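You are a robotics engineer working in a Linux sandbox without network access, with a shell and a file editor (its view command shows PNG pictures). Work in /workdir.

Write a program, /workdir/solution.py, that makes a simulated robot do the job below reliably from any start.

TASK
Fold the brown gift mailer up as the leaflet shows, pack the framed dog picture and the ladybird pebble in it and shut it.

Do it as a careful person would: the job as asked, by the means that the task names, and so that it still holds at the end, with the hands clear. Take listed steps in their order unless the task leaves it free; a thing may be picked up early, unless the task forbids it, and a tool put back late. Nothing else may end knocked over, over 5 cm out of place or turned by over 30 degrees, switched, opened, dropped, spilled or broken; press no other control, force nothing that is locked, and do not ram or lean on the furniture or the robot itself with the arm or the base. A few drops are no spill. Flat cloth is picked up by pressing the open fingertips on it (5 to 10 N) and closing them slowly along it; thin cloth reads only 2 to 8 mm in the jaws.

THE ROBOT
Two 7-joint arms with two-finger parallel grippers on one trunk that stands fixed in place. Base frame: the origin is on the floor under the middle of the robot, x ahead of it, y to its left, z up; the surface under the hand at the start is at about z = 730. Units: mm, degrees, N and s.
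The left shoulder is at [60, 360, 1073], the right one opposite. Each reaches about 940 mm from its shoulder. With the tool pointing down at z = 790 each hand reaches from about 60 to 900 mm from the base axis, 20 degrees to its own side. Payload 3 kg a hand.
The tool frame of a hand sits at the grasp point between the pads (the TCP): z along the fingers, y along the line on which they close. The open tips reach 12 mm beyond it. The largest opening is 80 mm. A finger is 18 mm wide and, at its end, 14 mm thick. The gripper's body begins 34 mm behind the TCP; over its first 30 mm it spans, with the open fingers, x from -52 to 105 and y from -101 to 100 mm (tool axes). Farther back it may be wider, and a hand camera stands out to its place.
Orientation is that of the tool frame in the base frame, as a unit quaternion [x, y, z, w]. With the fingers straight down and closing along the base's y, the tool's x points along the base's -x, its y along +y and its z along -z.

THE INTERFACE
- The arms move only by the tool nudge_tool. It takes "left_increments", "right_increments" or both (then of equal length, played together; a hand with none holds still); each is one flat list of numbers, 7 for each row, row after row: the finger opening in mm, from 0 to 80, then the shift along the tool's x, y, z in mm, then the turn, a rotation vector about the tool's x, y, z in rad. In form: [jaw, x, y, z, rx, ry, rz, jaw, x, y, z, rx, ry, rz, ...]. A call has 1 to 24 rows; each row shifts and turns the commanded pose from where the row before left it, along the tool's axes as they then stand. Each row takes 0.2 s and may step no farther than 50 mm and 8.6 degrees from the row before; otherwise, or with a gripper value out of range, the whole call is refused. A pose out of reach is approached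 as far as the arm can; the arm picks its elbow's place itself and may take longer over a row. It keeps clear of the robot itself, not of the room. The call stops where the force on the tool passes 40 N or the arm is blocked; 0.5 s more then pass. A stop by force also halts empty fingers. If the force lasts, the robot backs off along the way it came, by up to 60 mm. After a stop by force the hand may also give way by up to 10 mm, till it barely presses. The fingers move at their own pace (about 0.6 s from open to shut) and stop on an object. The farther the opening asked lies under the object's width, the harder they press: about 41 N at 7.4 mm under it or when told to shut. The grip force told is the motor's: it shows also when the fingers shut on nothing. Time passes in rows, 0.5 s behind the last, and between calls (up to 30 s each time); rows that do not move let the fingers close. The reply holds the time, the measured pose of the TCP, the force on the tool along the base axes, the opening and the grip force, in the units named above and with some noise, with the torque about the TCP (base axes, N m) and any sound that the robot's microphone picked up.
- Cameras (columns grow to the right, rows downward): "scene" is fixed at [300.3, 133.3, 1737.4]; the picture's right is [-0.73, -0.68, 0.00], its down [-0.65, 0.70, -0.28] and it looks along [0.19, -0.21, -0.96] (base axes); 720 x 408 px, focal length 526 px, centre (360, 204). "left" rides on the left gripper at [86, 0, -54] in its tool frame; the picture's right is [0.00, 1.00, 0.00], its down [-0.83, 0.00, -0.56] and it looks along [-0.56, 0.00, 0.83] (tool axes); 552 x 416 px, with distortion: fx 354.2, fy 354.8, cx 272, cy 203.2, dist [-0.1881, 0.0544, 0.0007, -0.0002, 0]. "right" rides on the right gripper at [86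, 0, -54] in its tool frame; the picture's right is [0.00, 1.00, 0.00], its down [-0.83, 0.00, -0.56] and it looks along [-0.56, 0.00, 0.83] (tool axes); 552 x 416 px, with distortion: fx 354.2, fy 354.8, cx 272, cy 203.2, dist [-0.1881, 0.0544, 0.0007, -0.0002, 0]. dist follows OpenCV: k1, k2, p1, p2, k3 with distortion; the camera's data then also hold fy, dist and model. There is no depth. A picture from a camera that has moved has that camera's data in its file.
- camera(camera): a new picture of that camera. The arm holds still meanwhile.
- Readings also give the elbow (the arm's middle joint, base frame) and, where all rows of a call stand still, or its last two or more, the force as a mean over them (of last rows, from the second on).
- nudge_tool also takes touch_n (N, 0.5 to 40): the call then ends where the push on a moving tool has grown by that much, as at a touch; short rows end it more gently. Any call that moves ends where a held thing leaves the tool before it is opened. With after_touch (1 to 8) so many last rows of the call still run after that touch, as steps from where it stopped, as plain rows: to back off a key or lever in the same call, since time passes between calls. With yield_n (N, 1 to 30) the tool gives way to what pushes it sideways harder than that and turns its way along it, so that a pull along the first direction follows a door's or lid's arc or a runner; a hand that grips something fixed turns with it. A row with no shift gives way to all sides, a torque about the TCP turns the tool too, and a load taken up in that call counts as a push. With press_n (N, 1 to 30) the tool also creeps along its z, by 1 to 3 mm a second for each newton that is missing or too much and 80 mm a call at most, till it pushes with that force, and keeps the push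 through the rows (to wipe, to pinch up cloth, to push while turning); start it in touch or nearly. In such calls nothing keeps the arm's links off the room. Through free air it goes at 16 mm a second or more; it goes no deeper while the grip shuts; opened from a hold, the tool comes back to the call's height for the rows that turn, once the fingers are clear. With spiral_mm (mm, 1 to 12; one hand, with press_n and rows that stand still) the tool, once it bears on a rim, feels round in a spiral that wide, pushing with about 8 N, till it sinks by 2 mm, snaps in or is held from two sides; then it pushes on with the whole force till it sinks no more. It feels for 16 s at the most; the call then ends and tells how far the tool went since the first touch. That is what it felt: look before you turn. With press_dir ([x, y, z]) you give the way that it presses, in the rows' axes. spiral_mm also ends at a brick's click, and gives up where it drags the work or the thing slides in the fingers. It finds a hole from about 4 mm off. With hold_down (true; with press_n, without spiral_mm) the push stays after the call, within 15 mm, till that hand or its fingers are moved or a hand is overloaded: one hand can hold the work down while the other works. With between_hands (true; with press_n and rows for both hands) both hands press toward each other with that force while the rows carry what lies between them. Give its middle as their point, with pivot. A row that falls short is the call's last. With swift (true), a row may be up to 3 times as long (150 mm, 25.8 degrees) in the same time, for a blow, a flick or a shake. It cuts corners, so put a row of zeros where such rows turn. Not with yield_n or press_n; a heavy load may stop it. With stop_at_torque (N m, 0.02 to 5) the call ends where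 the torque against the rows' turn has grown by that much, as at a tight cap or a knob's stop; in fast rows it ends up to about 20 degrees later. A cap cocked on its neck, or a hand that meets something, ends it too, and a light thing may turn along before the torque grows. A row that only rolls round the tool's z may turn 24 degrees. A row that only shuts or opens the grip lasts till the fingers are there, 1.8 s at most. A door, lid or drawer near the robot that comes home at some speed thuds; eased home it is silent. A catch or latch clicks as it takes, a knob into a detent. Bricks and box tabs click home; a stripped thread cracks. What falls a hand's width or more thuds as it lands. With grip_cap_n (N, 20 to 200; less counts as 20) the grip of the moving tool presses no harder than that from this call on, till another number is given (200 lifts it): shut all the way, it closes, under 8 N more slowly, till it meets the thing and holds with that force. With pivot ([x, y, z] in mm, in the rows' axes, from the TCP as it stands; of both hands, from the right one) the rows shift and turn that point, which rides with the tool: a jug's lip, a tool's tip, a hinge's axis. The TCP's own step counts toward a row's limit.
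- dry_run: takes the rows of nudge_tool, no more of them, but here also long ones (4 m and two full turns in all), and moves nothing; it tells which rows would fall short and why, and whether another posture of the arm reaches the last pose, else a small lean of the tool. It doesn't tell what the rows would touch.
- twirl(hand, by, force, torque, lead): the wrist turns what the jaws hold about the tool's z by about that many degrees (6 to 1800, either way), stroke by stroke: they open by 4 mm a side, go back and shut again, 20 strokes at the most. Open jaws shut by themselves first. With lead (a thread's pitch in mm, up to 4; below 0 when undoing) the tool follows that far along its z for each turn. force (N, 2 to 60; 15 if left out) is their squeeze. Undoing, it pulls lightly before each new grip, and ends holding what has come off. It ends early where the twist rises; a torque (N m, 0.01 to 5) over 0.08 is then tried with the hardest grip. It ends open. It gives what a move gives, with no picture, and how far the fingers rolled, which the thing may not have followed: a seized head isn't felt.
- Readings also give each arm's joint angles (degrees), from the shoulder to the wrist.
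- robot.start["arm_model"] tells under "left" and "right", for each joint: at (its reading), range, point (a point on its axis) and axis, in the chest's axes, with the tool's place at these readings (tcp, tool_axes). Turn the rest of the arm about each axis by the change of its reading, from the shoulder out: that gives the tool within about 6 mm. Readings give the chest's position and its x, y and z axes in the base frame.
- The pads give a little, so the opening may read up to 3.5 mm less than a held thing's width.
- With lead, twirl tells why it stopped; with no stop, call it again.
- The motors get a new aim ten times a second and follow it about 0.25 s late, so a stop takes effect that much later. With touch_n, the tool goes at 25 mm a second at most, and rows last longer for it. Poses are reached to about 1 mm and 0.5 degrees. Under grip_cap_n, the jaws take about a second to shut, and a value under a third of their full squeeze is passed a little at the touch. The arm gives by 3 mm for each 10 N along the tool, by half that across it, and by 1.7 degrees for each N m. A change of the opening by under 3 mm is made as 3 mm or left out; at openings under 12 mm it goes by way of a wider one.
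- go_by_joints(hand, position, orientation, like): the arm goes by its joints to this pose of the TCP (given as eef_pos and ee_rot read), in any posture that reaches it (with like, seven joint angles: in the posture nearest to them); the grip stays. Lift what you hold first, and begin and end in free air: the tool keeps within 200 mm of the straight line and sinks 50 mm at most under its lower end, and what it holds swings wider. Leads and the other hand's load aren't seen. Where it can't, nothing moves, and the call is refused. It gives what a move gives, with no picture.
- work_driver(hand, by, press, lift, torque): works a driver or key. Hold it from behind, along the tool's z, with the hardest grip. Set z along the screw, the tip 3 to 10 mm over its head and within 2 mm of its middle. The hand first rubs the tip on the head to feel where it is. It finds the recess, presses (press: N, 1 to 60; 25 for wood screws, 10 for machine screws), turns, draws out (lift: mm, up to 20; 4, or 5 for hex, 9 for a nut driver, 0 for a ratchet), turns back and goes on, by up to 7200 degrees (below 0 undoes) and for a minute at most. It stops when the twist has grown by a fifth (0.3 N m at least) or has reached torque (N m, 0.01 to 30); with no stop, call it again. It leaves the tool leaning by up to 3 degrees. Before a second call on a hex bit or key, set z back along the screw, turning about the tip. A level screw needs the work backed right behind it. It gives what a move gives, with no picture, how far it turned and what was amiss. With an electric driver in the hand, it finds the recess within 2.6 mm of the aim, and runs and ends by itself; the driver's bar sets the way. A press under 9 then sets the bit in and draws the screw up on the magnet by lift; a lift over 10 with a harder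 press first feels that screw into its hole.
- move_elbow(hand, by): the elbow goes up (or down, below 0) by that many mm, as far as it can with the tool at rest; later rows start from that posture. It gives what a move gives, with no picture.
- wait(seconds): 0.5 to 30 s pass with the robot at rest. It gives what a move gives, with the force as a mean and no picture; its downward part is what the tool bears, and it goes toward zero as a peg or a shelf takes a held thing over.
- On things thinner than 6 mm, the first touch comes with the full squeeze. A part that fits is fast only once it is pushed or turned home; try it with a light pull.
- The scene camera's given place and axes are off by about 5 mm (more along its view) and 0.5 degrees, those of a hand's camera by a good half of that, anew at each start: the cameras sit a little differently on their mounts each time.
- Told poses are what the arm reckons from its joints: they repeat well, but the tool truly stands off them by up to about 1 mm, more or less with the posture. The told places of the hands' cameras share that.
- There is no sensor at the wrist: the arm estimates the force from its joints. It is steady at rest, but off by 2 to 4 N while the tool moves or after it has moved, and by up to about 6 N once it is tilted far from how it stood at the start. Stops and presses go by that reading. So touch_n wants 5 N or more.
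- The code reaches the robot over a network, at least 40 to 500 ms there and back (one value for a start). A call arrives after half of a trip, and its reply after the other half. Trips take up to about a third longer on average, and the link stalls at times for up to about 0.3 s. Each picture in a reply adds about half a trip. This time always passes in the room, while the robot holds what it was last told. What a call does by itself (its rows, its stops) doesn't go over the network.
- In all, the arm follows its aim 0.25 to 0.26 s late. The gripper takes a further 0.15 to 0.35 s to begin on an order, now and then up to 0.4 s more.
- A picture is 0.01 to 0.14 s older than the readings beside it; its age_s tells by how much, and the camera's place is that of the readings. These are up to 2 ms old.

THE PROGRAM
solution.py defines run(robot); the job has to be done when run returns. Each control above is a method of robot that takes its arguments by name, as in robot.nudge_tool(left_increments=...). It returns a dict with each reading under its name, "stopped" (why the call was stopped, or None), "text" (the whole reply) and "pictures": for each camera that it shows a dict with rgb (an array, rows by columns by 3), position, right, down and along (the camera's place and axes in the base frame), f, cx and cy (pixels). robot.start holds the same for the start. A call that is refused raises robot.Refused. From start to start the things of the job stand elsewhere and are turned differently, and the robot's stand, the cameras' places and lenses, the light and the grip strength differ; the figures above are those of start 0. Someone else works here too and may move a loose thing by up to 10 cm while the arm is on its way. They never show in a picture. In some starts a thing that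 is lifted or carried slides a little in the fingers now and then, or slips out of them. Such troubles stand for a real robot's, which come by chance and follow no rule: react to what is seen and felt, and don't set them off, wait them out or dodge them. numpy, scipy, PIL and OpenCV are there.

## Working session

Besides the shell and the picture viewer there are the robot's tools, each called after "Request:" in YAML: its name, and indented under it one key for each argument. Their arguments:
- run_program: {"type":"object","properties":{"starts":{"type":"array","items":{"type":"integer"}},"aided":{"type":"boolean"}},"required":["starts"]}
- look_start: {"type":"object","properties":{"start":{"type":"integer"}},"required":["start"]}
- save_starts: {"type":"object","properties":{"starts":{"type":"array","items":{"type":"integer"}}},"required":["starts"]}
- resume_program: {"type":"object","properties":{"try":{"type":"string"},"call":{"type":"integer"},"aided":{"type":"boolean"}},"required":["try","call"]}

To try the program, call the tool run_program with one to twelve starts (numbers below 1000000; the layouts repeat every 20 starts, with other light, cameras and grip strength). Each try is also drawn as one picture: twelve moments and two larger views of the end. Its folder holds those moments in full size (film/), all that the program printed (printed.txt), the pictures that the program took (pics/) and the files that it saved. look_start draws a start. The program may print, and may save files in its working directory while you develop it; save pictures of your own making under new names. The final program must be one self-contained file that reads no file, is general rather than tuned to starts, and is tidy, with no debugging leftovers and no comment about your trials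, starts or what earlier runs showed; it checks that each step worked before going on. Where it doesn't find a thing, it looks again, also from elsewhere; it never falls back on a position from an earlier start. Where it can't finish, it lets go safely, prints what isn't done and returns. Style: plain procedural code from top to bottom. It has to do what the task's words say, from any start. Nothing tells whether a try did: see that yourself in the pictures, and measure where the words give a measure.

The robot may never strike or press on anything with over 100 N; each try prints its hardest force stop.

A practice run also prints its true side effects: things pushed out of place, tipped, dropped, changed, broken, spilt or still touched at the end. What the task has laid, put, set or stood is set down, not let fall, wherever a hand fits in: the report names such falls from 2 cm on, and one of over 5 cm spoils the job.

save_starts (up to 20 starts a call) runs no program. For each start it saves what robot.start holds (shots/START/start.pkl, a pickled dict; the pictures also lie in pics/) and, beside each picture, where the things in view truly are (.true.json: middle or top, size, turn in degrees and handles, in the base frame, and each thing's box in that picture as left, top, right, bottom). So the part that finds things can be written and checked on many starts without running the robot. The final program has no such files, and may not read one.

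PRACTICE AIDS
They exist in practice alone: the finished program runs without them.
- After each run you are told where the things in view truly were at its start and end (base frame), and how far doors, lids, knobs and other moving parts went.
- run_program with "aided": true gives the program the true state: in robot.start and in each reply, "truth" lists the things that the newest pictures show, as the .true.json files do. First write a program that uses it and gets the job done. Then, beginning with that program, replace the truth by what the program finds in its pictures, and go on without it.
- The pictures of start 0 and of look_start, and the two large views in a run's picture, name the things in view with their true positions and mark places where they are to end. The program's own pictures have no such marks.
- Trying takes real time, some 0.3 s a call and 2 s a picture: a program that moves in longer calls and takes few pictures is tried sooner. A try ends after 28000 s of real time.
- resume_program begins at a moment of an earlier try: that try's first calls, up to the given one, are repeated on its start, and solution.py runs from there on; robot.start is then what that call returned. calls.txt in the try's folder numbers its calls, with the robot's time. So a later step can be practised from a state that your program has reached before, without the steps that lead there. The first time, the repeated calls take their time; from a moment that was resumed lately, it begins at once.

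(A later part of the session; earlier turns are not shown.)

```bash
cd /workdir/dev; cat c_fold.py d_side.py
```

```text
# ---------------------------------------------------------------- folding
# Box frame: origin under the middle of the base, u to the right, v toward the lid, w up.

def park(s):
    """Waypoints straight up and then to the hand's own side."""
    p, R, jaw = S['aim'][s]
    upright = axes(-W, -U)
    return [(np.array([p[0], p[1], max(p[2], TABLE + 150)]), R, jaw, 30),
            (np.array([450, -s * 300, TABLE + 240]), upright, jaw, 45)]


def press(s, point, z, x, jaw):
    """Waypoints that set both fingertips on flat card and press on it with about 20 N."""
    R = axes(z, x)
    low = (8 * np.sign(-R[2, 0]) if abs(R[2, 0]) > 0.05 else 0, 0)
    return [tip(point + w * W, z, x, jaw, pace, low) for w, pace in ((90, 45), (12, 25), (5, 5), (-5.5, 2))]


def lift_edge(s, hinge, out, length, x, jaw, squeeze, tilt, overlap):
    """Feel for the edge of a flat flap; return the waypoints that raise it by the finger's friction."""
    def finger(reach, w, pace, lean=-2):
        return against(hinge + reach * out + w * W, out, down(out, lean), x, jaw, pace, -out)

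    go({s: [finger(length - 30, 60, 45), finger(length - 30, 14, 20)]})
    rest(s)
    go({s: [finger(length - 30, 6, 4), finger(length - 30, 0, 1.5)]})
    rep(s, 'top')
    floor = lag(s)[2] - 3
    go({s: [finger(length - 30, floor + 8, 5), finger(length + 8, floor + 8, 14), finger(length + 8, floor + 3, 3),
            finger(length + 6, floor + 0.7, 1.5), finger(length - 3, floor + 0.7, 1.5)]})
    rep(s, 'edge')
    edge = lag(s) @ out - 3
    print('  floor %.1f edge %.1f' % (floor, edge))
    way = [finger(length + edge - 0.5 * squeeze, floor - 0.6, 2)]
    for a in (0, 1, 3, 7, 12, *range(18, 79, 6)):
        w = length * np.sin(np.radians(a))
        lean = np.interp(w, [15, 40], [-2, tilt])
        push = np.interp(a + lean, [-2, 13, 44, 72], [0.8, 1, 0.85, 0]) * squeeze
        depth = np.interp(a + lean, [40, 72], [0, overlap])
        reach = edge + length * np.cos(np.radians(a)) - push - depth * np.sin(np.radians(lean))
        way.append(finger(reach, floor - 0.3 + w - depth, 23, lean))
    return way


def sweep(hinge, flat, up, radius, angles, z, x, jaw, finger, pace=23):
    """Waypoints that push a flap round its hinge, from the direction flat toward up."""
    normals = [mix(flat, up, a - 90) for a in angles]
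    return [against(hinge + radius * mix(flat, up, a) + 1.5 * n, n, z, x, jaw, pace, finger) for a, n in zip(angles, normals)]


def fold_front(s):
    z = down(V, 30)
    go({-s: press(-s, -s * 35 * U + 30 * V, z, -V, 70)[:1],
        s: [against((s * 50, -95, 100), -V, -W, s * U, 60, 45, V)]})
    go({-s: press(-s, -s * 35 * U + 30 * V, z, -V, 70)})
    rep(-s, 'hold')
    hinge = s * 50 * U - 51.5 * V
    way = lift_edge(s, hinge, -V, 59, s * U, 60, 5, 12, 10)
    way += sweep(hinge + 1.5 * W, -V, W, 48, (90, 100, 110, 120, 128, 134), down(-V, 12), s * U, 60, V)
    go({s: way})
    rep(s, 'over'); truth()
    pause(12)
    go({s: [shifted(s, (0, -20, 25), 12), shifted(s, (0, -45, 50), 20), shifted(s, (0, -45, 110))]})
    go({-s: park(-s)})
    truth()


def pinch(s, jaw=0, pace=45, up=0, lean=0, back=0, u=45):
    """Waypoint with the jaws astride the upright front wall, which is raised by up and leans forward."""
    z = down(-V, lean)
    return tip(s * u * U + (back - 51.5) * V + (1.5 + up) * W - 22.5 * z, z, s * U, jaw, pace)


def on_tuck(s, crease, a, jaw=0, pace=50, aside=0):
    """Waypoint with the jaws astride the side of the tuck flap, the lid rising at a degrees from the back crease."""
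    along = mix(V, W, min(a, 105))
    z = -mix(s * U, along, 30)
    ahead = mix(V, W, min(a, 105) + 90) * (jaw / 2 if a > 105 else 0)
    return tip(crease + 180 * mix(V, W, a) + ahead + s * 52 * U + (12 - aside) * z, z, -along, jaw, pace)


def fold_back(s):
    front, back = -51.5 * V + 1.5 * W, 51.5 * V + 1.5 * W
    tilts = np.linspace(-19, 22, 16)
    creases = [211 * V + w * W - 180 * mix(V, W, t) for t, w in zip(tilts, np.linspace(146, 107.5, 16))]
    edges = [crease - 103 * mix(V, W, t) - front for crease, t in zip(creases, tilts)]
    carry = [pinch(-s, 0, 50, edge[2], lean, edge[1]) for edge, lean in zip(edges, np.linspace(25, 12, 16))]
    go({s: [on_tuck(s, creases[0], tilts[0], 80, 45, 70)]})
    go({-s: [carry[0][:3] + (15,)]})
    pause(2)
    truth('lifted', cams=('scene', HAND[s]))
    go({s: [on_tuck(s, creases[0], tilts[0], 80, 15), on_tuck(s, creases[0], tilts[0])]})
    rep(s, 'tuck')
    go({-s: carry[1:] + [pinch(-s, 60, lean=12)], s: [on_tuck(s, crease, t) for crease, t in zip(creases[1:], tilts[1:])]})
    truth('rests'); rep(s)
    z = down(-V, 10)
    tilts = np.linspace(22, 0, 10)
    hold = [tip(front - s * 45 * U + 46 * mix(V, W, t) + 1.5 * W, z, -V, 70, 50, (8, 0)) for t in tilts]
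    creases = [front + 103 * mix(V, W, t) for t in tilts]
    go({-s: [pinch(-s, 60, 20, 80, 12), tip((-s * 45, -9, 100), z, -V, 70), tip((-s * 45, -9, 30), z, -V, 70, 15)]})
    go({-s: hold + press(-s, -s * 45 * U - 5.5 * V, z, -V, 70)[3:],
        s: [on_tuck(s, crease, np.degrees(np.arcsin((107.5 - crease[2]) / 180))) for crease in creases]})
    truth('held'); jq(); rep(s)
    go({s: [on_tuck(s, back, a) for a in range(40, 76, 5)]})
    truth('75'); rep(s)
    go({s: [on_tuck(s, back, a) for a in range(70, 39, -5)]})
    hold = press(-s, -s * 175 * U, down(-s * U, 20), -s * U, 60)
    go({-s: [shifted(-s, (0, -10, 90), 25)] + hold})
    truth('40')
    go({s: [on_tuck(s, back, a) for a in range(45, 106, 5)] + [on_tuck(s, back, a, 30) for a in range(110, 126, 5)]}); truth(); rep(s)
    for end in (135, 145):
        go({s: [on_tuck(s, back, a, 30) for a in range(end - 5, end + 1, 5)]})
        rep(s, 'over'); truth()
    jq(); pause(12); truth()
    go({s: [on_tuck(s, back, a, 30) for a in range(140, 79, -5)] + [on_tuck(s, back, 80, 80)]})
    go({s: [on_tuck(s, back, 80, 80, 20, 70)]})
    truth()


def on_front(s, jaw=0, pace=45, lift=0):
    """Waypoint with the jaws astride the front wall near its end, the hand leaning out of the other's way."""
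    up = mix(-V, W, 88.5)
    return tip(s * 54 * U - 51.5 * V + (1.5 + lift) * W + 39 * up, -mix(up, s * U, 22), s * U, jaw, pace)


def above(waypoint, by, pace=45):
    """A waypoint shifted along the box's axes."""
    return (waypoint[0] + box_frame()[1] @ np.asarray(by, float), waypoint[1], waypoint[2], pace)


def over_front(s):
    return tip((s * 90, -62, 125), down(-V, 5), s * U, 44)


def hold_front(s):
    go({s: [over_front(s)]})
    ready(s, over_front(s), 'wall')
    go({s: [above(on_front(s, 44), (0, -10, 45), 25)]})
    rest(s)
    go({s: [above(on_front(s, 44), (0, -8, 0), 15), on_front(s, 44), on_front(s)]})
    go({s: [on_front(s, 0, 2, -4)]})
    rep(s, 'hold'); jq()


def drop_front(s):
    go({s: [on_front(s, 0, 3)] + [on_front(s, 44)] * 4 + [above(on_front(s, 44), (0, -10, 45), 20), over_front(s),
                                                         tip((s * 230, 0, 150), -W, -V, 44)]})


def round_ear(s, end, fold, wall, height, z, x, jaw, finger):
    """Waypoint at which a finger pushes an ear of the front (end -1) or back (end 1) wall round its crease."""
    up, inward = mix(end * V, W, wall), mix(end * V, W, wall + 90)
    return sweep(s * 80 * U + end * 51.5 * V + 1.5 * W + height * up, s * U, inward, 37, [fold], z, x, jaw, finger, 14)[0]


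def back_ear_1(s, fold):
    jaw = np.interp(fold, [0, 60], [56, 14])
    return round_ear(s, 1, fold, 80 + 8 * np.cos(np.radians(fold)), 19, down(s * U, 50), W, jaw, V)


def back_ear_2(s, fold):
    z = down(-V, np.interp(fold, [45, 100], [14, 14]))
    return round_ear(s, 1, fold, 80 + 13 * np.cos(np.radians(fold)), 30, z, -V, 80, -s * U)


def fold_ears(s):
    way = [round_ear(s, -1, fold, 88.5, 24, -W, -V, 80, -s * U) for fold in range(-40, 161, 20)]
    ready(s, above(way[0], 100 * W), 'side')
    print('  t', S['reply']['time']); jq()
    go({s: [above(way[0], 30 * W)]})
    rest(s)
    go({s: way})
    pause(3)
    truth('front', cams=('scene', HAND[s]))
    go({s: [shifted(s, (0, 18, 8), 10), shifted(s, (0, 18, 70), 25), shifted(s, (s * 80, 0, 110))]})
    way = [back_ear_1(s, fold) for fold in range(-36, 97, 12)]
    go({s: [above(way[0], (s * 70, -30, 70)), above(way[0], (s * 45, 0, 5), 30)]})
    rest(s)
    go({s: way})
    pause(3)
    truth('back1', cams=('scene', HAND[s]))
    go({s: [shifted(s, (s * 80, 0, 10), 20), shifted(s, (s * 110, -10, 70))]})
    way = [back_ear_2(s, fold) for fold in range(40, 161, 12)]
    go({s: [tip((s * 220, 10, 80), -W, -V, 80), above(way[0], (s * 30, 0, 5), 30)]})
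    rest(s)
    truth('set', cams=('scene', HAND[s]))
    go({s: way})
    pause(3)
    truth('back2', cams=('scene', HAND[s])); jq()
    go({s: [shifted(s, (0, -22, 12), 10), shifted(s, (0, -35, 70), 25), tip((s * 190, -10, 150), -W, -V, 80)]})
    truth(cams=('scene', HAND[s]))


def under_side(s, a, pace=23):
    """Waypoint with the outer finger's pad under the end of the side panel, raised by a degrees."""
    z = down(s * U, np.interp(a, [50, 85], [33, 5]))
    return sweep(s * 83 * U - 14 * V + 1.5 * W, s * U, W, 113, [a], z, -V, np.interp(a, [25, 55], [80, 20]), s * U, pace)[0]


def behind_side(s, a):
    """Waypoint with the inner finger's back against the end of the side panel, raised by a degrees."""
    z = down(s * U, np.interp(a, [45, 85], [20, 0]))
    return against(s * 83 * U - 14 * V + 1.5 * W + 125.5 * mix(s * U, W, a) + 11 * z, s * U, z, -V, 80, 23, -s * U)


def over_side(s, fold, jaw):
    """Waypoint with the inner finger on the inner wall, which is folded over the upright outer wall."""
    crease = s * 83 * U + np.interp(fold, [90, 120], [-14, -1]) * V + 60.5 * W + 7 * mix(W, -s * U, fold / 2)
    radius = 42 + 6 * np.clip(4 * np.cos(np.radians(fold)), -1, 1)
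    return sweep(crease, W, -s * U, radius, [fold], -W, -V, jaw, -s * U, 8)[0]


def right_back(s):
    """Push the back wall upright again by the top of the lid."""
    way = sweep(s * 45 * U + 51.5 * V + 1.5 * W, V, W, 174, range(54, 95, 5), -W, -V, 0, U)
    go({s: [shifted(s, (0, 0, 240 - tip_place(s)[2])), tip((s * 90, 170, 240), -W, -V, 0), above(way[0], (0, 15, 20))] + way
        + [way[-1], way[-4], above(way[-5], (0, 10, 70), 25), tip((s * 240, 20, 240), -W, -V, 80)]})


def astride_side(s, jaw, w, pace=4):
    """Waypoint with the jaws astride the side wall, the outer finger at its outer face."""
    return tip((s * (84.7 - jaw / 2), -1, w), -W, -V, jaw, pace)


def raise_side(s, lift):
    first = under_side(s, 6)
    ready(s, above(first, (s * 25, 0, 110)), 'side')
    go({-s: [on_front(-s, 0, 12, lift)], s: [above(first, (s * 25, 0, 70)), above(first, (s * 25, 0, 10), 25)]})
    rest(s)
    truth('lifted', cams=('scene', HAND[s]))
    go({s: [above(first, (s * 12, 0, 0), 6), under_side(s, 6, 6)]})
    go({-s: [on_front(-s, 0, 12, 10), on_front(-s, 0, 3, -4)]})
    truth('down', cams=('scene', HAND[s])); rep(-s)
    go({s: [under_side(s, a) for a in (*range(10, 89, 6), *range(80, 31, -8))] + [above(under_side(s, 32), (s * 30, 0, -5), 15)]})


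def close_side(s):
    first = behind_side(s, 34)
    go({s: [above(first, (s * 40, 0, 100)), above(first, (s * 40, 0, 0), 25)]})
    rest(s)
    truth('set', cams=('scene', HAND[s]))
    way = [behind_side(s, a) for a in range(34, 91, 8)] + [over_side(s, fold, 80) for fold in range(10, 121, 10)]
    way += [over_side(s, 120, jaw) for jaw in (70, 60, 50, 42, 42)]
    way += [astride_side(s, jaw, w) for jaw, w in ((39, 35), (36, 25), (32, 21), (32, 21))]
    go({s: way})
    truth('in', cams=('scene', HAND[s]))
    go({s: [astride_side(s, jaw, w, 0.5) for jaw, w in ((26, 22), (20, 23.5), (16, 25), (12.5, 26.5), (9.4, 28))]})
    truth('flat', cams=(HAND[s],)); rep(s)
    S['heard'] = ''
    for jaw in (9.4, 9.2, 9.7, 9.0, 9.4):
        go({s: [astride_side(s, 13, 19.5, 2)] * 2 + [astride_side(s, jaw, 19.5)] * 5 + [astride_side(s, jaw, 10, 1.5)] * 4})
        truth(str(jaw), cams=(HAND[s],)); rep(s)
        if 'click' in S['heard']:
            break
    else:
        raise Trouble('the tab of the %s side did not click into its slot' % HAND[s])
    go({s: [astride_side(s, 9.4, 19.5, 3)] + [tip((s * 80, -1, 20), -W, -V, 40)] * 2
        + [tip((s * 84, -12, 90), -W, -V, 40, 15), tip((s * 190, -10, 150), -W, -V, 80)]})
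    truth(cams=('scene', HAND[s]))
```

```bash
cd /workdir/dev; cat e_pack.py z_dev.py r1.py
```

```text
# ---------------------------------------------------------------- packing

def pick(s, thing):
    """Grip a thing across its width and lift it a little; returns the camera's direction."""
    width, offset = THINGS[thing['name']]['width'], THINGS[thing['name']]['offset']
    x = box_frame()[1].T @ turn(W, thing['yaw'])[:, 0]
    x *= np.sign(x @ mix(-V, s * U, 35))
    point = to_box(np.array([*thing['at'], TABLE])) + offset * x
    go({s: [tip(point + 110 * W, -W, x, 80), tip(point + 35 * W, -W, x, 80, 25)]})
    rest(s)
    go({s: [tip(point + 4.5 * W, -W, x, 80, 10), tip(point + 4.5 * W, -W, x, 0)]})
    go({s: [shifted(s)]})
    rep(s, 'grip')
    go({s: [shifted(s, 12 * W, 6)]}, carrying=True)


def pack(s, thing):
    width, u, w = (THINGS[thing['name']][key] for key in ('width', 'u', 'w'))
    pick(s, thing)
    out = max(0, 240 - s * tip_place(s)[0])
    go({s: [shifted(s, (s * out, 0, 15), 20), tip((s * 240, -10, 45), -W, -V, 0, 25), tip((s * 160, -10, 85), -W, -V, 0, 25)]},
       carrying=True)
    truth('carry', cams=(HAND[s],))
    go({s: [tip((u, -10, 85), -W, -V, 0, 25), tip((u, -10, 30), -W, -V, 0, 14), tip((u, -10, w), -W, -V, 0, 4)]}, carrying=True)
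    rep(s, 'low')
    inward = -np.sign(u) * 2.5
    go({s: [tip((u + inward, -10, w), -W, -V, width + 6)] * 5})
    truth('free', cams=(HAND[s],))
    go({s: [tip((u + inward, -12, 90), -W, -V, width + 6, 15), tip((s * 230, -12, 130), -W, -V, 70)]})


# ---------------------------------------------------------------- shutting

def on_rim(s, w, pace=45):
    """Waypoint with both fingertips on the front wall's upper edge."""
    return tip((s * 24, -52.5, w), down(-V, 8), -V, 70, pace)


def hold_rim(s):
    ready(s, tip((s * 200, -40, 130), -W, -V, 70), 'side')
    go({s: [on_rim(s, 100), on_rim(s, 70, 15)]})
    rest(s)
    go({s: [on_rim(s, 62, 4), on_rim(s, 53, 2)]})
    rep(s, 'rim')


def leave_rim(s):
    go({s: [on_rim(s, 63, 3), on_rim(s, 100, 20), tip((s * 230, -50, 130), -W, -V, 70)]})


def by_tuck(s, fold, jaw=0, pace=6, aside=0):
    """Waypoint with the jaws astride the side of the tuck flap, which is folded forward from the upright lid."""
    along = mix(W, -V, fold)
    z = -mix(s * U, along, 11)
    return tip(50.5 * V + 159.5 * W + 31 * along + s * (48 + aside) * U, z, along, jaw, pace)


def fold_tuck(s):
    ready(s, by_tuck(s, 2, 60, 45, 170), 'level')
    go({s: [by_tuck(s, 2, 60, 45, 45)]})
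    rest(s)
    go({s: [by_tuck(s, 2, 60, 15), by_tuck(s, 2)]})
    rep(s, 'tuck'); jq()
    go({s: [by_tuck(s, fold) for fold in range(8, 111, 6)]})
    pause(4)
    truth('tuck', cams=('scene', HAND[s])); rep(s); jq()
    go({s: [by_tuck(s, fold) for fold in range(104, 61, -6)] + [by_tuck(s, 62, 40)] * 4
        + [by_tuck(s, 62, 40, 15, 45), by_tuck(s, 30, 60, 45, 110), by_tuck(s, 2, 60, 45, 140)]})


def by_wing(s, fold, jaw=60, pace=14):
    """Waypoint at which the front finger of a level hand pushes a wing round its crease."""
    return sweep(s * 72 * U + 51.5 * V + 108 * W, s * U, -V, 38, [fold], -s * U, W, jaw, -V, pace)[0]


def astride_wing(s, jaw, pace=5):
    """Waypoint with the jaws round the lid and its folded wing."""
    return tip((s * 35, 53 - jaw / 2, 108), -s * U, W, jaw, pace)


def fold_wing(s):
    first = by_wing(s, -20)
    go({s: [above(first, (s * 70, 0, 30)), above(first, (s * 30, 0, 0), 25)]})
    rest(s)
    go({s: [by_wing(s, fold) for fold in range(-20, 141, 10)]})
    truth('wing', cams=('scene', HAND[s])); jq()
    go({s: [by_wing(s, 140, jaw) for jaw in (52, 44, 36, 30, 30)] + [astride_wing(s, jaw) for jaw in (26, 22, 18, 14, 14)]})
    pause(3)
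    truth('squeezed', cams=('scene', HAND[s])); rep(s)
    go({s: [astride_wing(s, jaw) for jaw in (18, 22, 22, 22)] + [above(astride_wing(s, 22), (s * 55, 0, 0), 8),
                                                                above(astride_wing(s, 22), (s * 170, 0, 60))]})
    truth('wing free', cams=('scene', HAND[s]))


def behind_box(s, gap, w=40, u=0, pace=45):
    """Waypoint with both fingertips behind the back wall, the wrist leaning back and to its own side."""
    z = -mix(mix(W, s * U, 28), V, 40)
    return tip((s * u, 53.5 + gap, w), z, V, 56, pace, (-9, 0))


def back_up(s):
    ready(s, behind_box(s, 25, 130, 200), 'behind')
    go({s: [behind_box(s, 25, 70, 80), behind_box(s, 20)]})
    rest(s)
    go({s: [behind_box(s, 0, pace=5)]})


def on_lid(s, point, pace=8):
    """Waypoint with the shut fingers' rear corner at a point, turned so that the palm reaches over the lid."""
    return tip(np.asarray(point) - s * 22 * U, -W, mix(-V, s * U, 30), 0, pace, (-8, -s * 12))


def shut_lid(s):
    way = []
    for lid, tuck in ((3, 62), (8, 85), (20, 94), (42, 96), (50, 104), (56, 111), (61, 110), (65, 107)):
        way.append(on_lid(s, 52.5 * V + 60.5 * W + 99.5 * mix(W, -V, lid) + 40 * mix(W, -V, lid + tuck)
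                          + 1.5 * mix(W, -V, lid + tuck - 90)))
    go({s: [tip((s * 10, -60, 215), -W, mix(-V, s * U, 30), 0), above(way[0], 35 * W), above(way[0], 8 * W, 15)]})
    rest(s)
    for i in (2, 4, 6, 8):
        go({s: way[i - 2:i]})
        truth(str(i), cams=('scene', HAND[s])); rep(s)
    go({s: [on_lid(s, (0, -56, 62), 4), on_lid(s, (0, -57, 52), 4)]})
    truth('palm', cams=('scene', HAND[s])); rep(s)
    go({s: [on_lid(s, (0, -65, 22), 5), on_lid(s, (0, -65, 13), 2)]})
    pause(3)
    truth('home', cams=('scene', HAND[s])); rep(s); heard()
    go({s: [on_lid(s, (0, -67, 25), 3), on_lid(s, (0, -75, 110), 20), tip((s * 200, -40, 160), -W, -V, 80)]})
    go({-s: [behind_box(-s, 20, pace=8), behind_box(-s, 25, 130, 60), behind_box(-s, 25, 150, 200)]})
    truth('end', cams=('scene', HAND[s]))
    pause(10)
    truth('end', cams=('scene', HAND[s])); things()
np.set_printoptions(precision=1, suppress=True, linewidth=160)
def truth(tag='', show=True, cams=('scene',)):
    seen={}
    for c in cams:
        r=S['robot'].camera(camera=c)
        t=r.get('truth') or []
        if isinstance(t,dict): t=t.get('things',t)
        for x in t: seen[x['name']]=x
    if show:
        m=seen.get('brown gift mailer')
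        print(' ',tag,'T', (m['centre'],m['yaw'],m['tilt']) if m else None, ' '.join('%s=%.0f'%(n[18:].replace('left ','L').replace('right ','R').replace(' wall','').replace(' ',''),x['now']) for n,x in sorted(seen.items()) if 'now' in x and abs(x['now'])>1.5))
    return seen
def box_from_truth(cams=('scene',)):
    m=truth('',False,cams)['brown gift mailer']; set_box(m['centre'][0],m['centre'][1],m['yaw'])
def rep(s,tag=''):
    f=box_frame()[1].T@np.array(S['reply'][HAND[s]+'_ft_force'])
    print(' ',tag,HAND[s][0],'tip',tip_place(s),'lag',box_frame()[1].T@(S['aim'][s][0]-pose(s)[0]),'F',f,'open',opening(s),S['reply'][HAND[s]+'_grasp_force'])
def run(robot):
    begin(robot)
    try: test(robot)
    except Trouble as e:
        import traceback
        print('TROUBLE',e,[f'{f.name}:{f.lineno}' for f in traceback.extract_tb(e.__traceback__)][1:-1])
        print([l[-260:] for l in S['reply']['text'].split('\n') if 'short' in l or 'reach' in l or 'other arm' in l][:2])
        for s in HAND: rep(s); print(S['reply'][HAND[s]+'_joint angles'])
        truth()
def jq(): print('  q',*[np.round(S['reply'][HAND[s]+'_joint angles']).astype(int) for s in (-1,1)])

def heard():
    h=[l[:150] for l in S['heard'].split('\n') if any(k in l.lower() for k in ('click','sound','heard','microphone'))]; S['heard']=''
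    if h: print('   H',h)

def true_thing(name,cams=('scene',)):
    t=[x for n,x in truth('',False,cams).items() if name in n][0]
    return dict(name=name,at=t['centre'][:2],yaw=t['yaw'])
def things(cams=('scene',)):
    print('  ',[(n[-7:],np.round(to_box(np.array(x['centre']))).tolist(),x['yaw'],x.get('tilt')) for n,x in truth('',False,cams).items() if 'dog' in n or 'pebble' in n])
def test(robot):
    set_box(439.5,0,-90)
    go({-1:[shifted(-1,(0,0,3),3)]}); rest(-1); go({-1:[on_rim(-1,62,3),on_rim(-1,53,2)]})
    fold_wing(1)
    ready(1,tip((260,0,170),-W,-V,70),'side')
    leave_rim(-1)
    hold_rim(1)
    ready(-1,by_tuck(-1,2,60,45,170),'level')
    fold_wing(-1)
    back_up(-1)
    leave_rim(1)
    shut_lid(1)
```

```bash
cd /workdir/dev; cat fake.py opt.py fx.sh model.py vis.py; cat t6.py; ls ../runs | tail -5; ls ../runs/045_start13
```

```text
"""Kinematic stand-in: python3 fake.py START  (runs ../solution.py, reports conflicts)."""
import os, sys, json, pickle, numpy as np, io, contextlib
from kin import *
import model
class Fake:
    class Refused(Exception): pass
    def __init__(s,start,mailer=None):
        s.start=pickle.load(open(f'/workdir/shots/{start}/start.pkl','rb'))
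        s.q={h:np.array(s.start[h+'_joint angles']) for h in ('left','right')}
        if os.environ.get('Q'):
            v=np.array(os.environ['Q'].split(),float); s.q={'left':v[:7],'right':v[7:]}
        s.jaw={'left':80.,'right':80.}
        s.cmd={h:fk(h,s.q[h])[:2] for h in s.q}
        seen={}
        for c in ('scene','left','right'):
            for t in json.load(open(f'/workdir/shots/{start}/pics/000_{c}.true.json'))['things']: seen[t['name']]=t
        if mailer: seen['brown gift mailer'].update(centre=[mailer[0],mailer[1],731],yaw=mailer[2])
        if os.environ.get('FROM'):
            d=json.load(open(os.environ['FROM']))
        s.segs=[]; s.cur={}; s.truth=list(seen.values()); s.n=0; s.G=None; s.extra=None; s.start={**s.start,**{k:v for k,v in s.reply().items() if k!='pictures'}}
    def reply(s):
        r={'stopped':None,'text':'heard: click','truth':s.truth,'pictures':{},'time':0}
        for h in s.q:
            p,R=fk(h,s.q[h])[:2]
            r.update({h+'_eef_pos':list(p),h+'_ee_rot':list(Rot.from_matrix(R).as_quat()),h+'_ft_force':[0,0,0],h+'_opening':s.jaw[h],h+'_joint angles':list(s.q[h]),h+'_grasp_force':0})
        return r
    def nudge_tool(s,left_increments=None,right_increments=None,**kw):
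        s.n+=1
        inc={h:np.reshape(v,(-1,7)) for h,v in (('left',left_increments),('right',right_increments)) if v is not None}
        n=len(next(iter(inc.values()))); worst={}
        def low(k,v,i,x=''):
            if k not in worst or v<worst[k][0]: worst[k]=(v,i+1,x)
        for i in range(n):
            for h,a in inc.items():
                p,R=s.cmd[h]; row=a[i]
                assert np.linalg.norm(row[1:4])<=50 and np.linalg.norm(row[4:])<=np.radians(8.6)
                s.cmd[h]=(p+R@row[1:4],R@Rot.from_rotvec(row[4:]).as_matrix()); s.jaw[h]=row[0]
                s.q[h],e=ik(h,s.q[h],*s.cmd[h]); low(h+' ik',-e*300,i); m=margin(h,s.q[h]); low(h+' joint',m[0],i,m[1])
                p,R=s.cmd[h]; P=hand_points(p,R,s.jaw[h]); body=P[((P-p)@R[:,2])<-30]; low(h+' table',body[:,2].min()-730,i)
            for h in s.cur:
                s.cur[h].append(s.cmd[h]+(s.jaw[h],s.q[OTHER[h]].copy(),s.jaw[OTHER[h]]))
            low('wall',wall_gap(s.q['left']),i)
            g,gh=arms_gap(s.q,s.jaw); low('arms',g,i); low('hands',gh,i,PARTS[0])
            ang=s.G.get('ANG')
            if ang is not None:
                o,M=s.G['box_frame']()
                for h in s.q:
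                    p,R=s.cmd[h]
                    for d,k,part in model.clear(M.T@(p-o),M.T@R,s.jaw[h],ang):
                        if d<8 and part and not part.startswith(('tip','fing')): low(h+' '+part+'/'+k+' pan',d,i)
        lim={'wall':15,'ik':-1,'joint':6,'table':6,'arms':int(os.environ.get('ARMS',45)),'hands':12,'pan':8}
        bad={k:(round(float(v[0])),)+v[1:] for k,v in worst.items() if v[0]<lim.get(k.split()[-1],2)}
        if bad:
            import traceback
            ln=[f'{f.name}:{f.lineno}' for f in traceback.extract_stack() if f.filename.endswith('solution.py')][:3]
            print('call',s.n,ln,bad,file=sys.stderr)
        return s.reply()
    def go_by_joints(s,hand,position,orientation,like):
        s.n+=1; h=hand; p=np.array(position); R=Rot.from_quat(orientation).as_matrix()
        q,e=nearest(h,like,p,R); q0=s.q[h].copy(); p0=fk(h,q0)[0]; bad={}
        if e>0.003: print('call',s.n,'joints refused',file=sys.stderr); raise s.Refused()
        dev=0; gap=(999,999); low=999; pan=(999,)
        for t in np.linspace(0,1,12):
            s.q[h]=q0+(q-q0)*t; pp,RR=fk(h,s.q[h])[:2]; dev=max(dev,np.linalg.norm(pp-p0-(p-p0)*t))
            gap=np.minimum(gap,arms_gap(s.q,s.jaw)); low=min(low,hand_points(pp,RR,s.jaw[h])[:,2].min()-730)
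            if s.G.get('ANG') is not None:
                o,M=s.G['box_frame'](); pan=min(pan,model.clear(M.T@(pp-o),M.T@RR,s.jaw[h],s.G['ANG'])[0])
        s.cmd[h]=(p,R)
        import traceback
        s.cur[h]=[(p,R,s.jaw[h],s.q[OTHER[h]].copy(),s.jaw[OTHER[h]])]
        s.segs.append((h,[f.name for f in traceback.extract_stack() if f.filename.endswith('solution.py')][-2],list(like),s.cur[h]))
        if wall_gap(s.q['left'])<15: print('call',s.n,'wall',wall_gap(s.q['left']),file=sys.stderr)
        if os.environ.get('V') or gap[0]<50 or gap[1]<25 or low<40 or pan[0]<25: print('call',s.n,'joints',h,q.round().astype(int),'swing',round(np.abs(q-q0).max()),'dev',round(dev),'gap',np.round(gap),'low',round(low),pan,file=sys.stderr)
        return s.reply()
    def camera(s,camera): return s.reply()
    def wait(s,seconds): return s.reply()
if __name__=='__main__':
    r=Fake(int(sys.argv[1]),[float(x) for x in sys.argv[2:5]] or None)
    G={}; exec(compile(open('/workdir/solution.py').read(),'solution.py','exec'),G); r.G=G
    out=io.StringIO()
    with contextlib.redirect_stdout(out): G["run"](r)
    print(*[l for l in out.getvalue().split("\n") if l.startswith(("  q","TROUBLE"))],sep="\n")
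    pickle.dump(r.segs,open('/workdir/tmp/segs_%s.pkl'%(sys.argv[2:3] or ['x'])[0],'wb'))
    print('calls',r.n,{h:q.round() for h,q in r.q.items()})
"""python3 opt.py hand func [nth] [x...] : best start postures for a recorded segment (run fx.sh first)"""
import sys,pickle,numpy as np
from kin import *
from multiprocessing import Pool
h,fn=sys.argv[1:3]; nth=int(sys.argv[3]); xs=sys.argv[4:] or ['440','485']
def thin(seg):
    out=[seg[0]]
    for e in seg[1:]:
        if np.linalg.norm(e[0]-out[-1][0])>25 or np.linalg.norm(e[1]-out[-1][1])>0.2 or np.abs(e[3]-out[-1][3]).max()>8: out.append(e)
    return out
def score(a):
    q,seg=a; m=(999,0); w=999; g=999; q0=q; sp=0
    for k,(p,R,jaw,qo,jo) in enumerate(seg):
        q1,e=ik(h,q,p,R); sp=max(sp,np.abs(q1-q).max()); q=q1
        if e>3e-3: return (-99,q0,m,w,g,sp,q)
        m=min(m,margin(h,q)); w=min(w,wall_gap(q) if h=='left' else 99)
        A_,B_=arm_spheres(h,q),arm_spheres(OTHER[h],qo)
        g=min(g,(np.linalg.norm(A_[0][:,None]-B_[0],axis=2)-A_[1][:,None]-B_[1]).min())
        po,Ro=fk(OTHER[h],qo)[:2]; g=min(g,25+(hand_dist(A_[0],po,Ro,jo).min(1)-A_[1]).min())
    return (min(m[0],w/2,(g-30)/2,(60-sp)),q0,m,w,g,sp,q)
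if __name__=='__main__':
  with Pool(2) as pool:
    for x in xs:
        seg=thin([s for s in pickle.load(open(f'/workdir/tmp/segs_{x}.pkl','rb')) if s[0]==h and s[1]==fn][nth][3])
        p,R=seg[0][:2]; rng=np.random.default_rng(1); F=[]
        for k in range(30):
            q,e=ik(h,np.array([10,10,10,140,0,30,0.])+rng.normal(0,1,7)*[30,20,30,10,60,30,80],p,R,80)
            if e<1e-3 and margin(h,q)[0]>1 and not any(np.linalg.norm(np.array(f)-q,axis=1).min()<10 for f in F): F.append(family(h,q,p,R))
        C=[]
        for f in F:
            for q in f:
                if abs(q[0])<105 and (h!='left' or wall_gap(q)>0) and all(np.linalg.norm(q-c)>17 for c in C): C.append(q)
        res=sorted(pool.map(score,[(q,seg) for q in C]),key=lambda r:-r[0])
        print('x',x,'poses',len(seg),'cands',len(C)); shown=[]
        for sc,q,m,w,g,sp,qe in res:
            if sc>-50 and len(shown)<5 and all(np.linalg.norm(q-c)>30 for c in shown):
                shown.append(q); print('  %3.0f'%sc,q.round().astype(int),'margin %d j%d'%m,'wall %d gap %d jump %d'%(w,g,sp))
#!/bin/bash
# fx.sh "Q" x...   : fake run at several box x
Q="$1"; shift; cp ../solution.py /workdir/tmp/keep.py
for x in "$@"; do sed -i "s/set_box([0-9]*,0,-90)/set_box($x,0,-90)/" ../solution.py; echo x $x; Q="$Q" python3 fake.py 13 $x 0 -90 2>&1 | grep -v "^calls" | sed "s/'run:[0-9]*', //"; done; cp /workdir/tmp/keep.py ../solution.py
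"""Offline mailer panels (mailer frame)."""
import numpy as np, cv2, json
from kin import *
def _rot(a,d): return Rot.from_rotvec(np.array(a,float)*np.radians(d)).as_matrix()
def rectp(u0,u1,v0,v1): return [(u0,v0),(u1,v0),(u1,v1),(u0,v1)]
PAN={'base':(None,None,None,rectp(-83,83,-51.5,51.5)),
 'front':('base',(0,-51.5),(-1,0,0),rectp(-81,81,-110.5,-51.5)),
 'back':('base',(0,51.5),(1,0,0),rectp(-81,81,51.5,110.5)),
 'lid':('back',(0,110.5),(1,0,0),rectp(-72,72,110.5,210)),
 'tuck':('lid',(0,210),(1,0,0),[(-67,210),(67,210),(67,248),(55,261),(-55,261),(-67,248)])}
for s,n in ((1,'R'),(-1,'L')):
    m=lambda P:[(s*u,v) for u,v in P]; ax=(0,-s,0)
    PAN['fear'+n]=('front',(s*80,0),ax,m([(80,-54),(128,-54),(128,-92),(103,-107),(80,-108)]))
    PAN['bear'+n]=('back',(s*80,0),ax,m([(80,54),(128,54),(128,92),(103,107),(80,108)]))
    PAN['outer'+n]=('base',(s*83,0),ax,m(rectp(83,142,-52.5,52.5)))
    PAN['top'+n]=('outer'+n,(s*142,0),ax,m(rectp(142,149,-50,50)))
    PAN['inner'+n]=('top'+n,(s*149,0),ax,m([(149,-49),(206.5,-46),(206.5,46),(149,49)]))
    PAN['wing'+n]=('lid',(s*72,0),ax,m([(72,112),(100,125),(115,140),(122,155),(122,186),(72,203)]))
def _pts(poly):
    P=np.array(poly,float); out=[seg(a,b,int(np.linalg.norm(a-b)/4)+2) for a,b in zip(P,np.roll(P,-1,0))]
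    g=np.stack(np.meshgrid(np.arange(P[:,0].min(),P[:,0].max(),7),np.arange(P[:,1].min(),P[:,1].max(),7)),-1).reshape(-1,2)
    out.append(np.array([q for q in g if cv2.pointPolygonTest(P.astype(np.float32),tuple(q),False)>0]).reshape(-1,2))
    Q=np.vstack(out); return np.c_[Q,np.full(len(Q),1.5)]
PTS={k:_pts(v[3]) for k,v in PAN.items()}
def place(name,ang,P=None):
    P=PTS[name] if P is None else P
    while PAN[name][0]:
        par,o,ax,_=PAN[name]; o=np.array([*o,1.5]); P=(P-o)@_rot(ax,ang.get(name,0)).T+o; name=par
    return P
def clear(p,R,jaw,ang,skip=()):
    """(distance, panel, hand part), sorted; pose in the mailer frame"""
    out=[]
    for k in PAN:
        D=hand_dist(place(k,ang),p,R,jaw).min(0)-1.5
        for j,d in enumerate(D):
            if (k,NAMES[j]) not in skip and k not in skip: out.append((round(float(d),1),k,NAMES[j]))
    P=hand_points(p,R,jaw); out.append((round(float(P[:,2].min()),1),'table',''))
    return sorted(out)
def layouts():
    L=[]
    for s in range(20):
        seen={}
        for c in ('scene','left','right'):
            for t in json.load(open(f'/workdir/shots/{s}/pics/000_{c}.true.json'))['things']: seen[t['name']]=t
        L.append(seen)
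    return L
import numpy as np, cv2, json
def load(path):
    c=json.load(open(path.replace('.png','.json')))
    for k in ('position','right','down','along','dist'):
        if k in c: c[k]=np.array(c[k],float)
    c['rgb']=cv2.imread(path)[:,:,::-1].copy()
    return c
def project(c,P):
    d=np.asarray(P,float)-c['position']
    z=d@c['along']; z=np.where(z>1,z,np.nan); x=d@c['right']/z; y=d@c['down']/z
    if 'dist' in c:
        k1,k2,p1,p2,k3=c['dist']; r2=x*x+y*y; g=1+k1*r2+k2*r2*r2+k3*r2**3
        x,y=x*g+2*p1*x*y+p2*(r2+2*x*x), y*g+p1*(r2+2*y*y)+2*p2*x*y
    return np.stack([c['cx']+c['f']*x,c['cy']+c.get('fy',c['f'])*y],-1)
def rect(c,org,yaw,u0,u1,v0,v1,s,z):
    a=np.radians(yaw); U,V=np.meshgrid(np.arange(u0,u1,1/s),np.arange(v1,v0,-1/s))
    P=np.stack([org[0]+U*np.cos(a)-V*np.sin(a),org[1]+U*np.sin(a)+V*np.cos(a),U*0+z],-1)
    q=np.nan_to_num(project(c,P),nan=-9).astype(np.float32)
    return cv2.remap(c['rgb'],q[...,0],q[...,1],cv2.INTER_CUBIC)
from kin import *
import model
G={}; exec(open('/workdir/solution.py').read(),G); globals().update({k:v for k,v in G.items() if k[0]!='_'})
set_box(440,0,-90); o,M=box_frame()
ang=dict(front=90,back=89,lid=2,tuck=60,wingR=92,wingL=92,**{k+n:90 for k in ('fear','bear','outer','top','inner') for n in 'RL'})
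p,R=behind_box(-1,0)[:2]; print([c for c in model.clear(M.T@(p-o),M.T@R,56,ang)][:8])
041_start13
042_start13
043_start13
044_start13
045_start13
calls.txt
film
film.png
pics
printed.txt
solution.py
```

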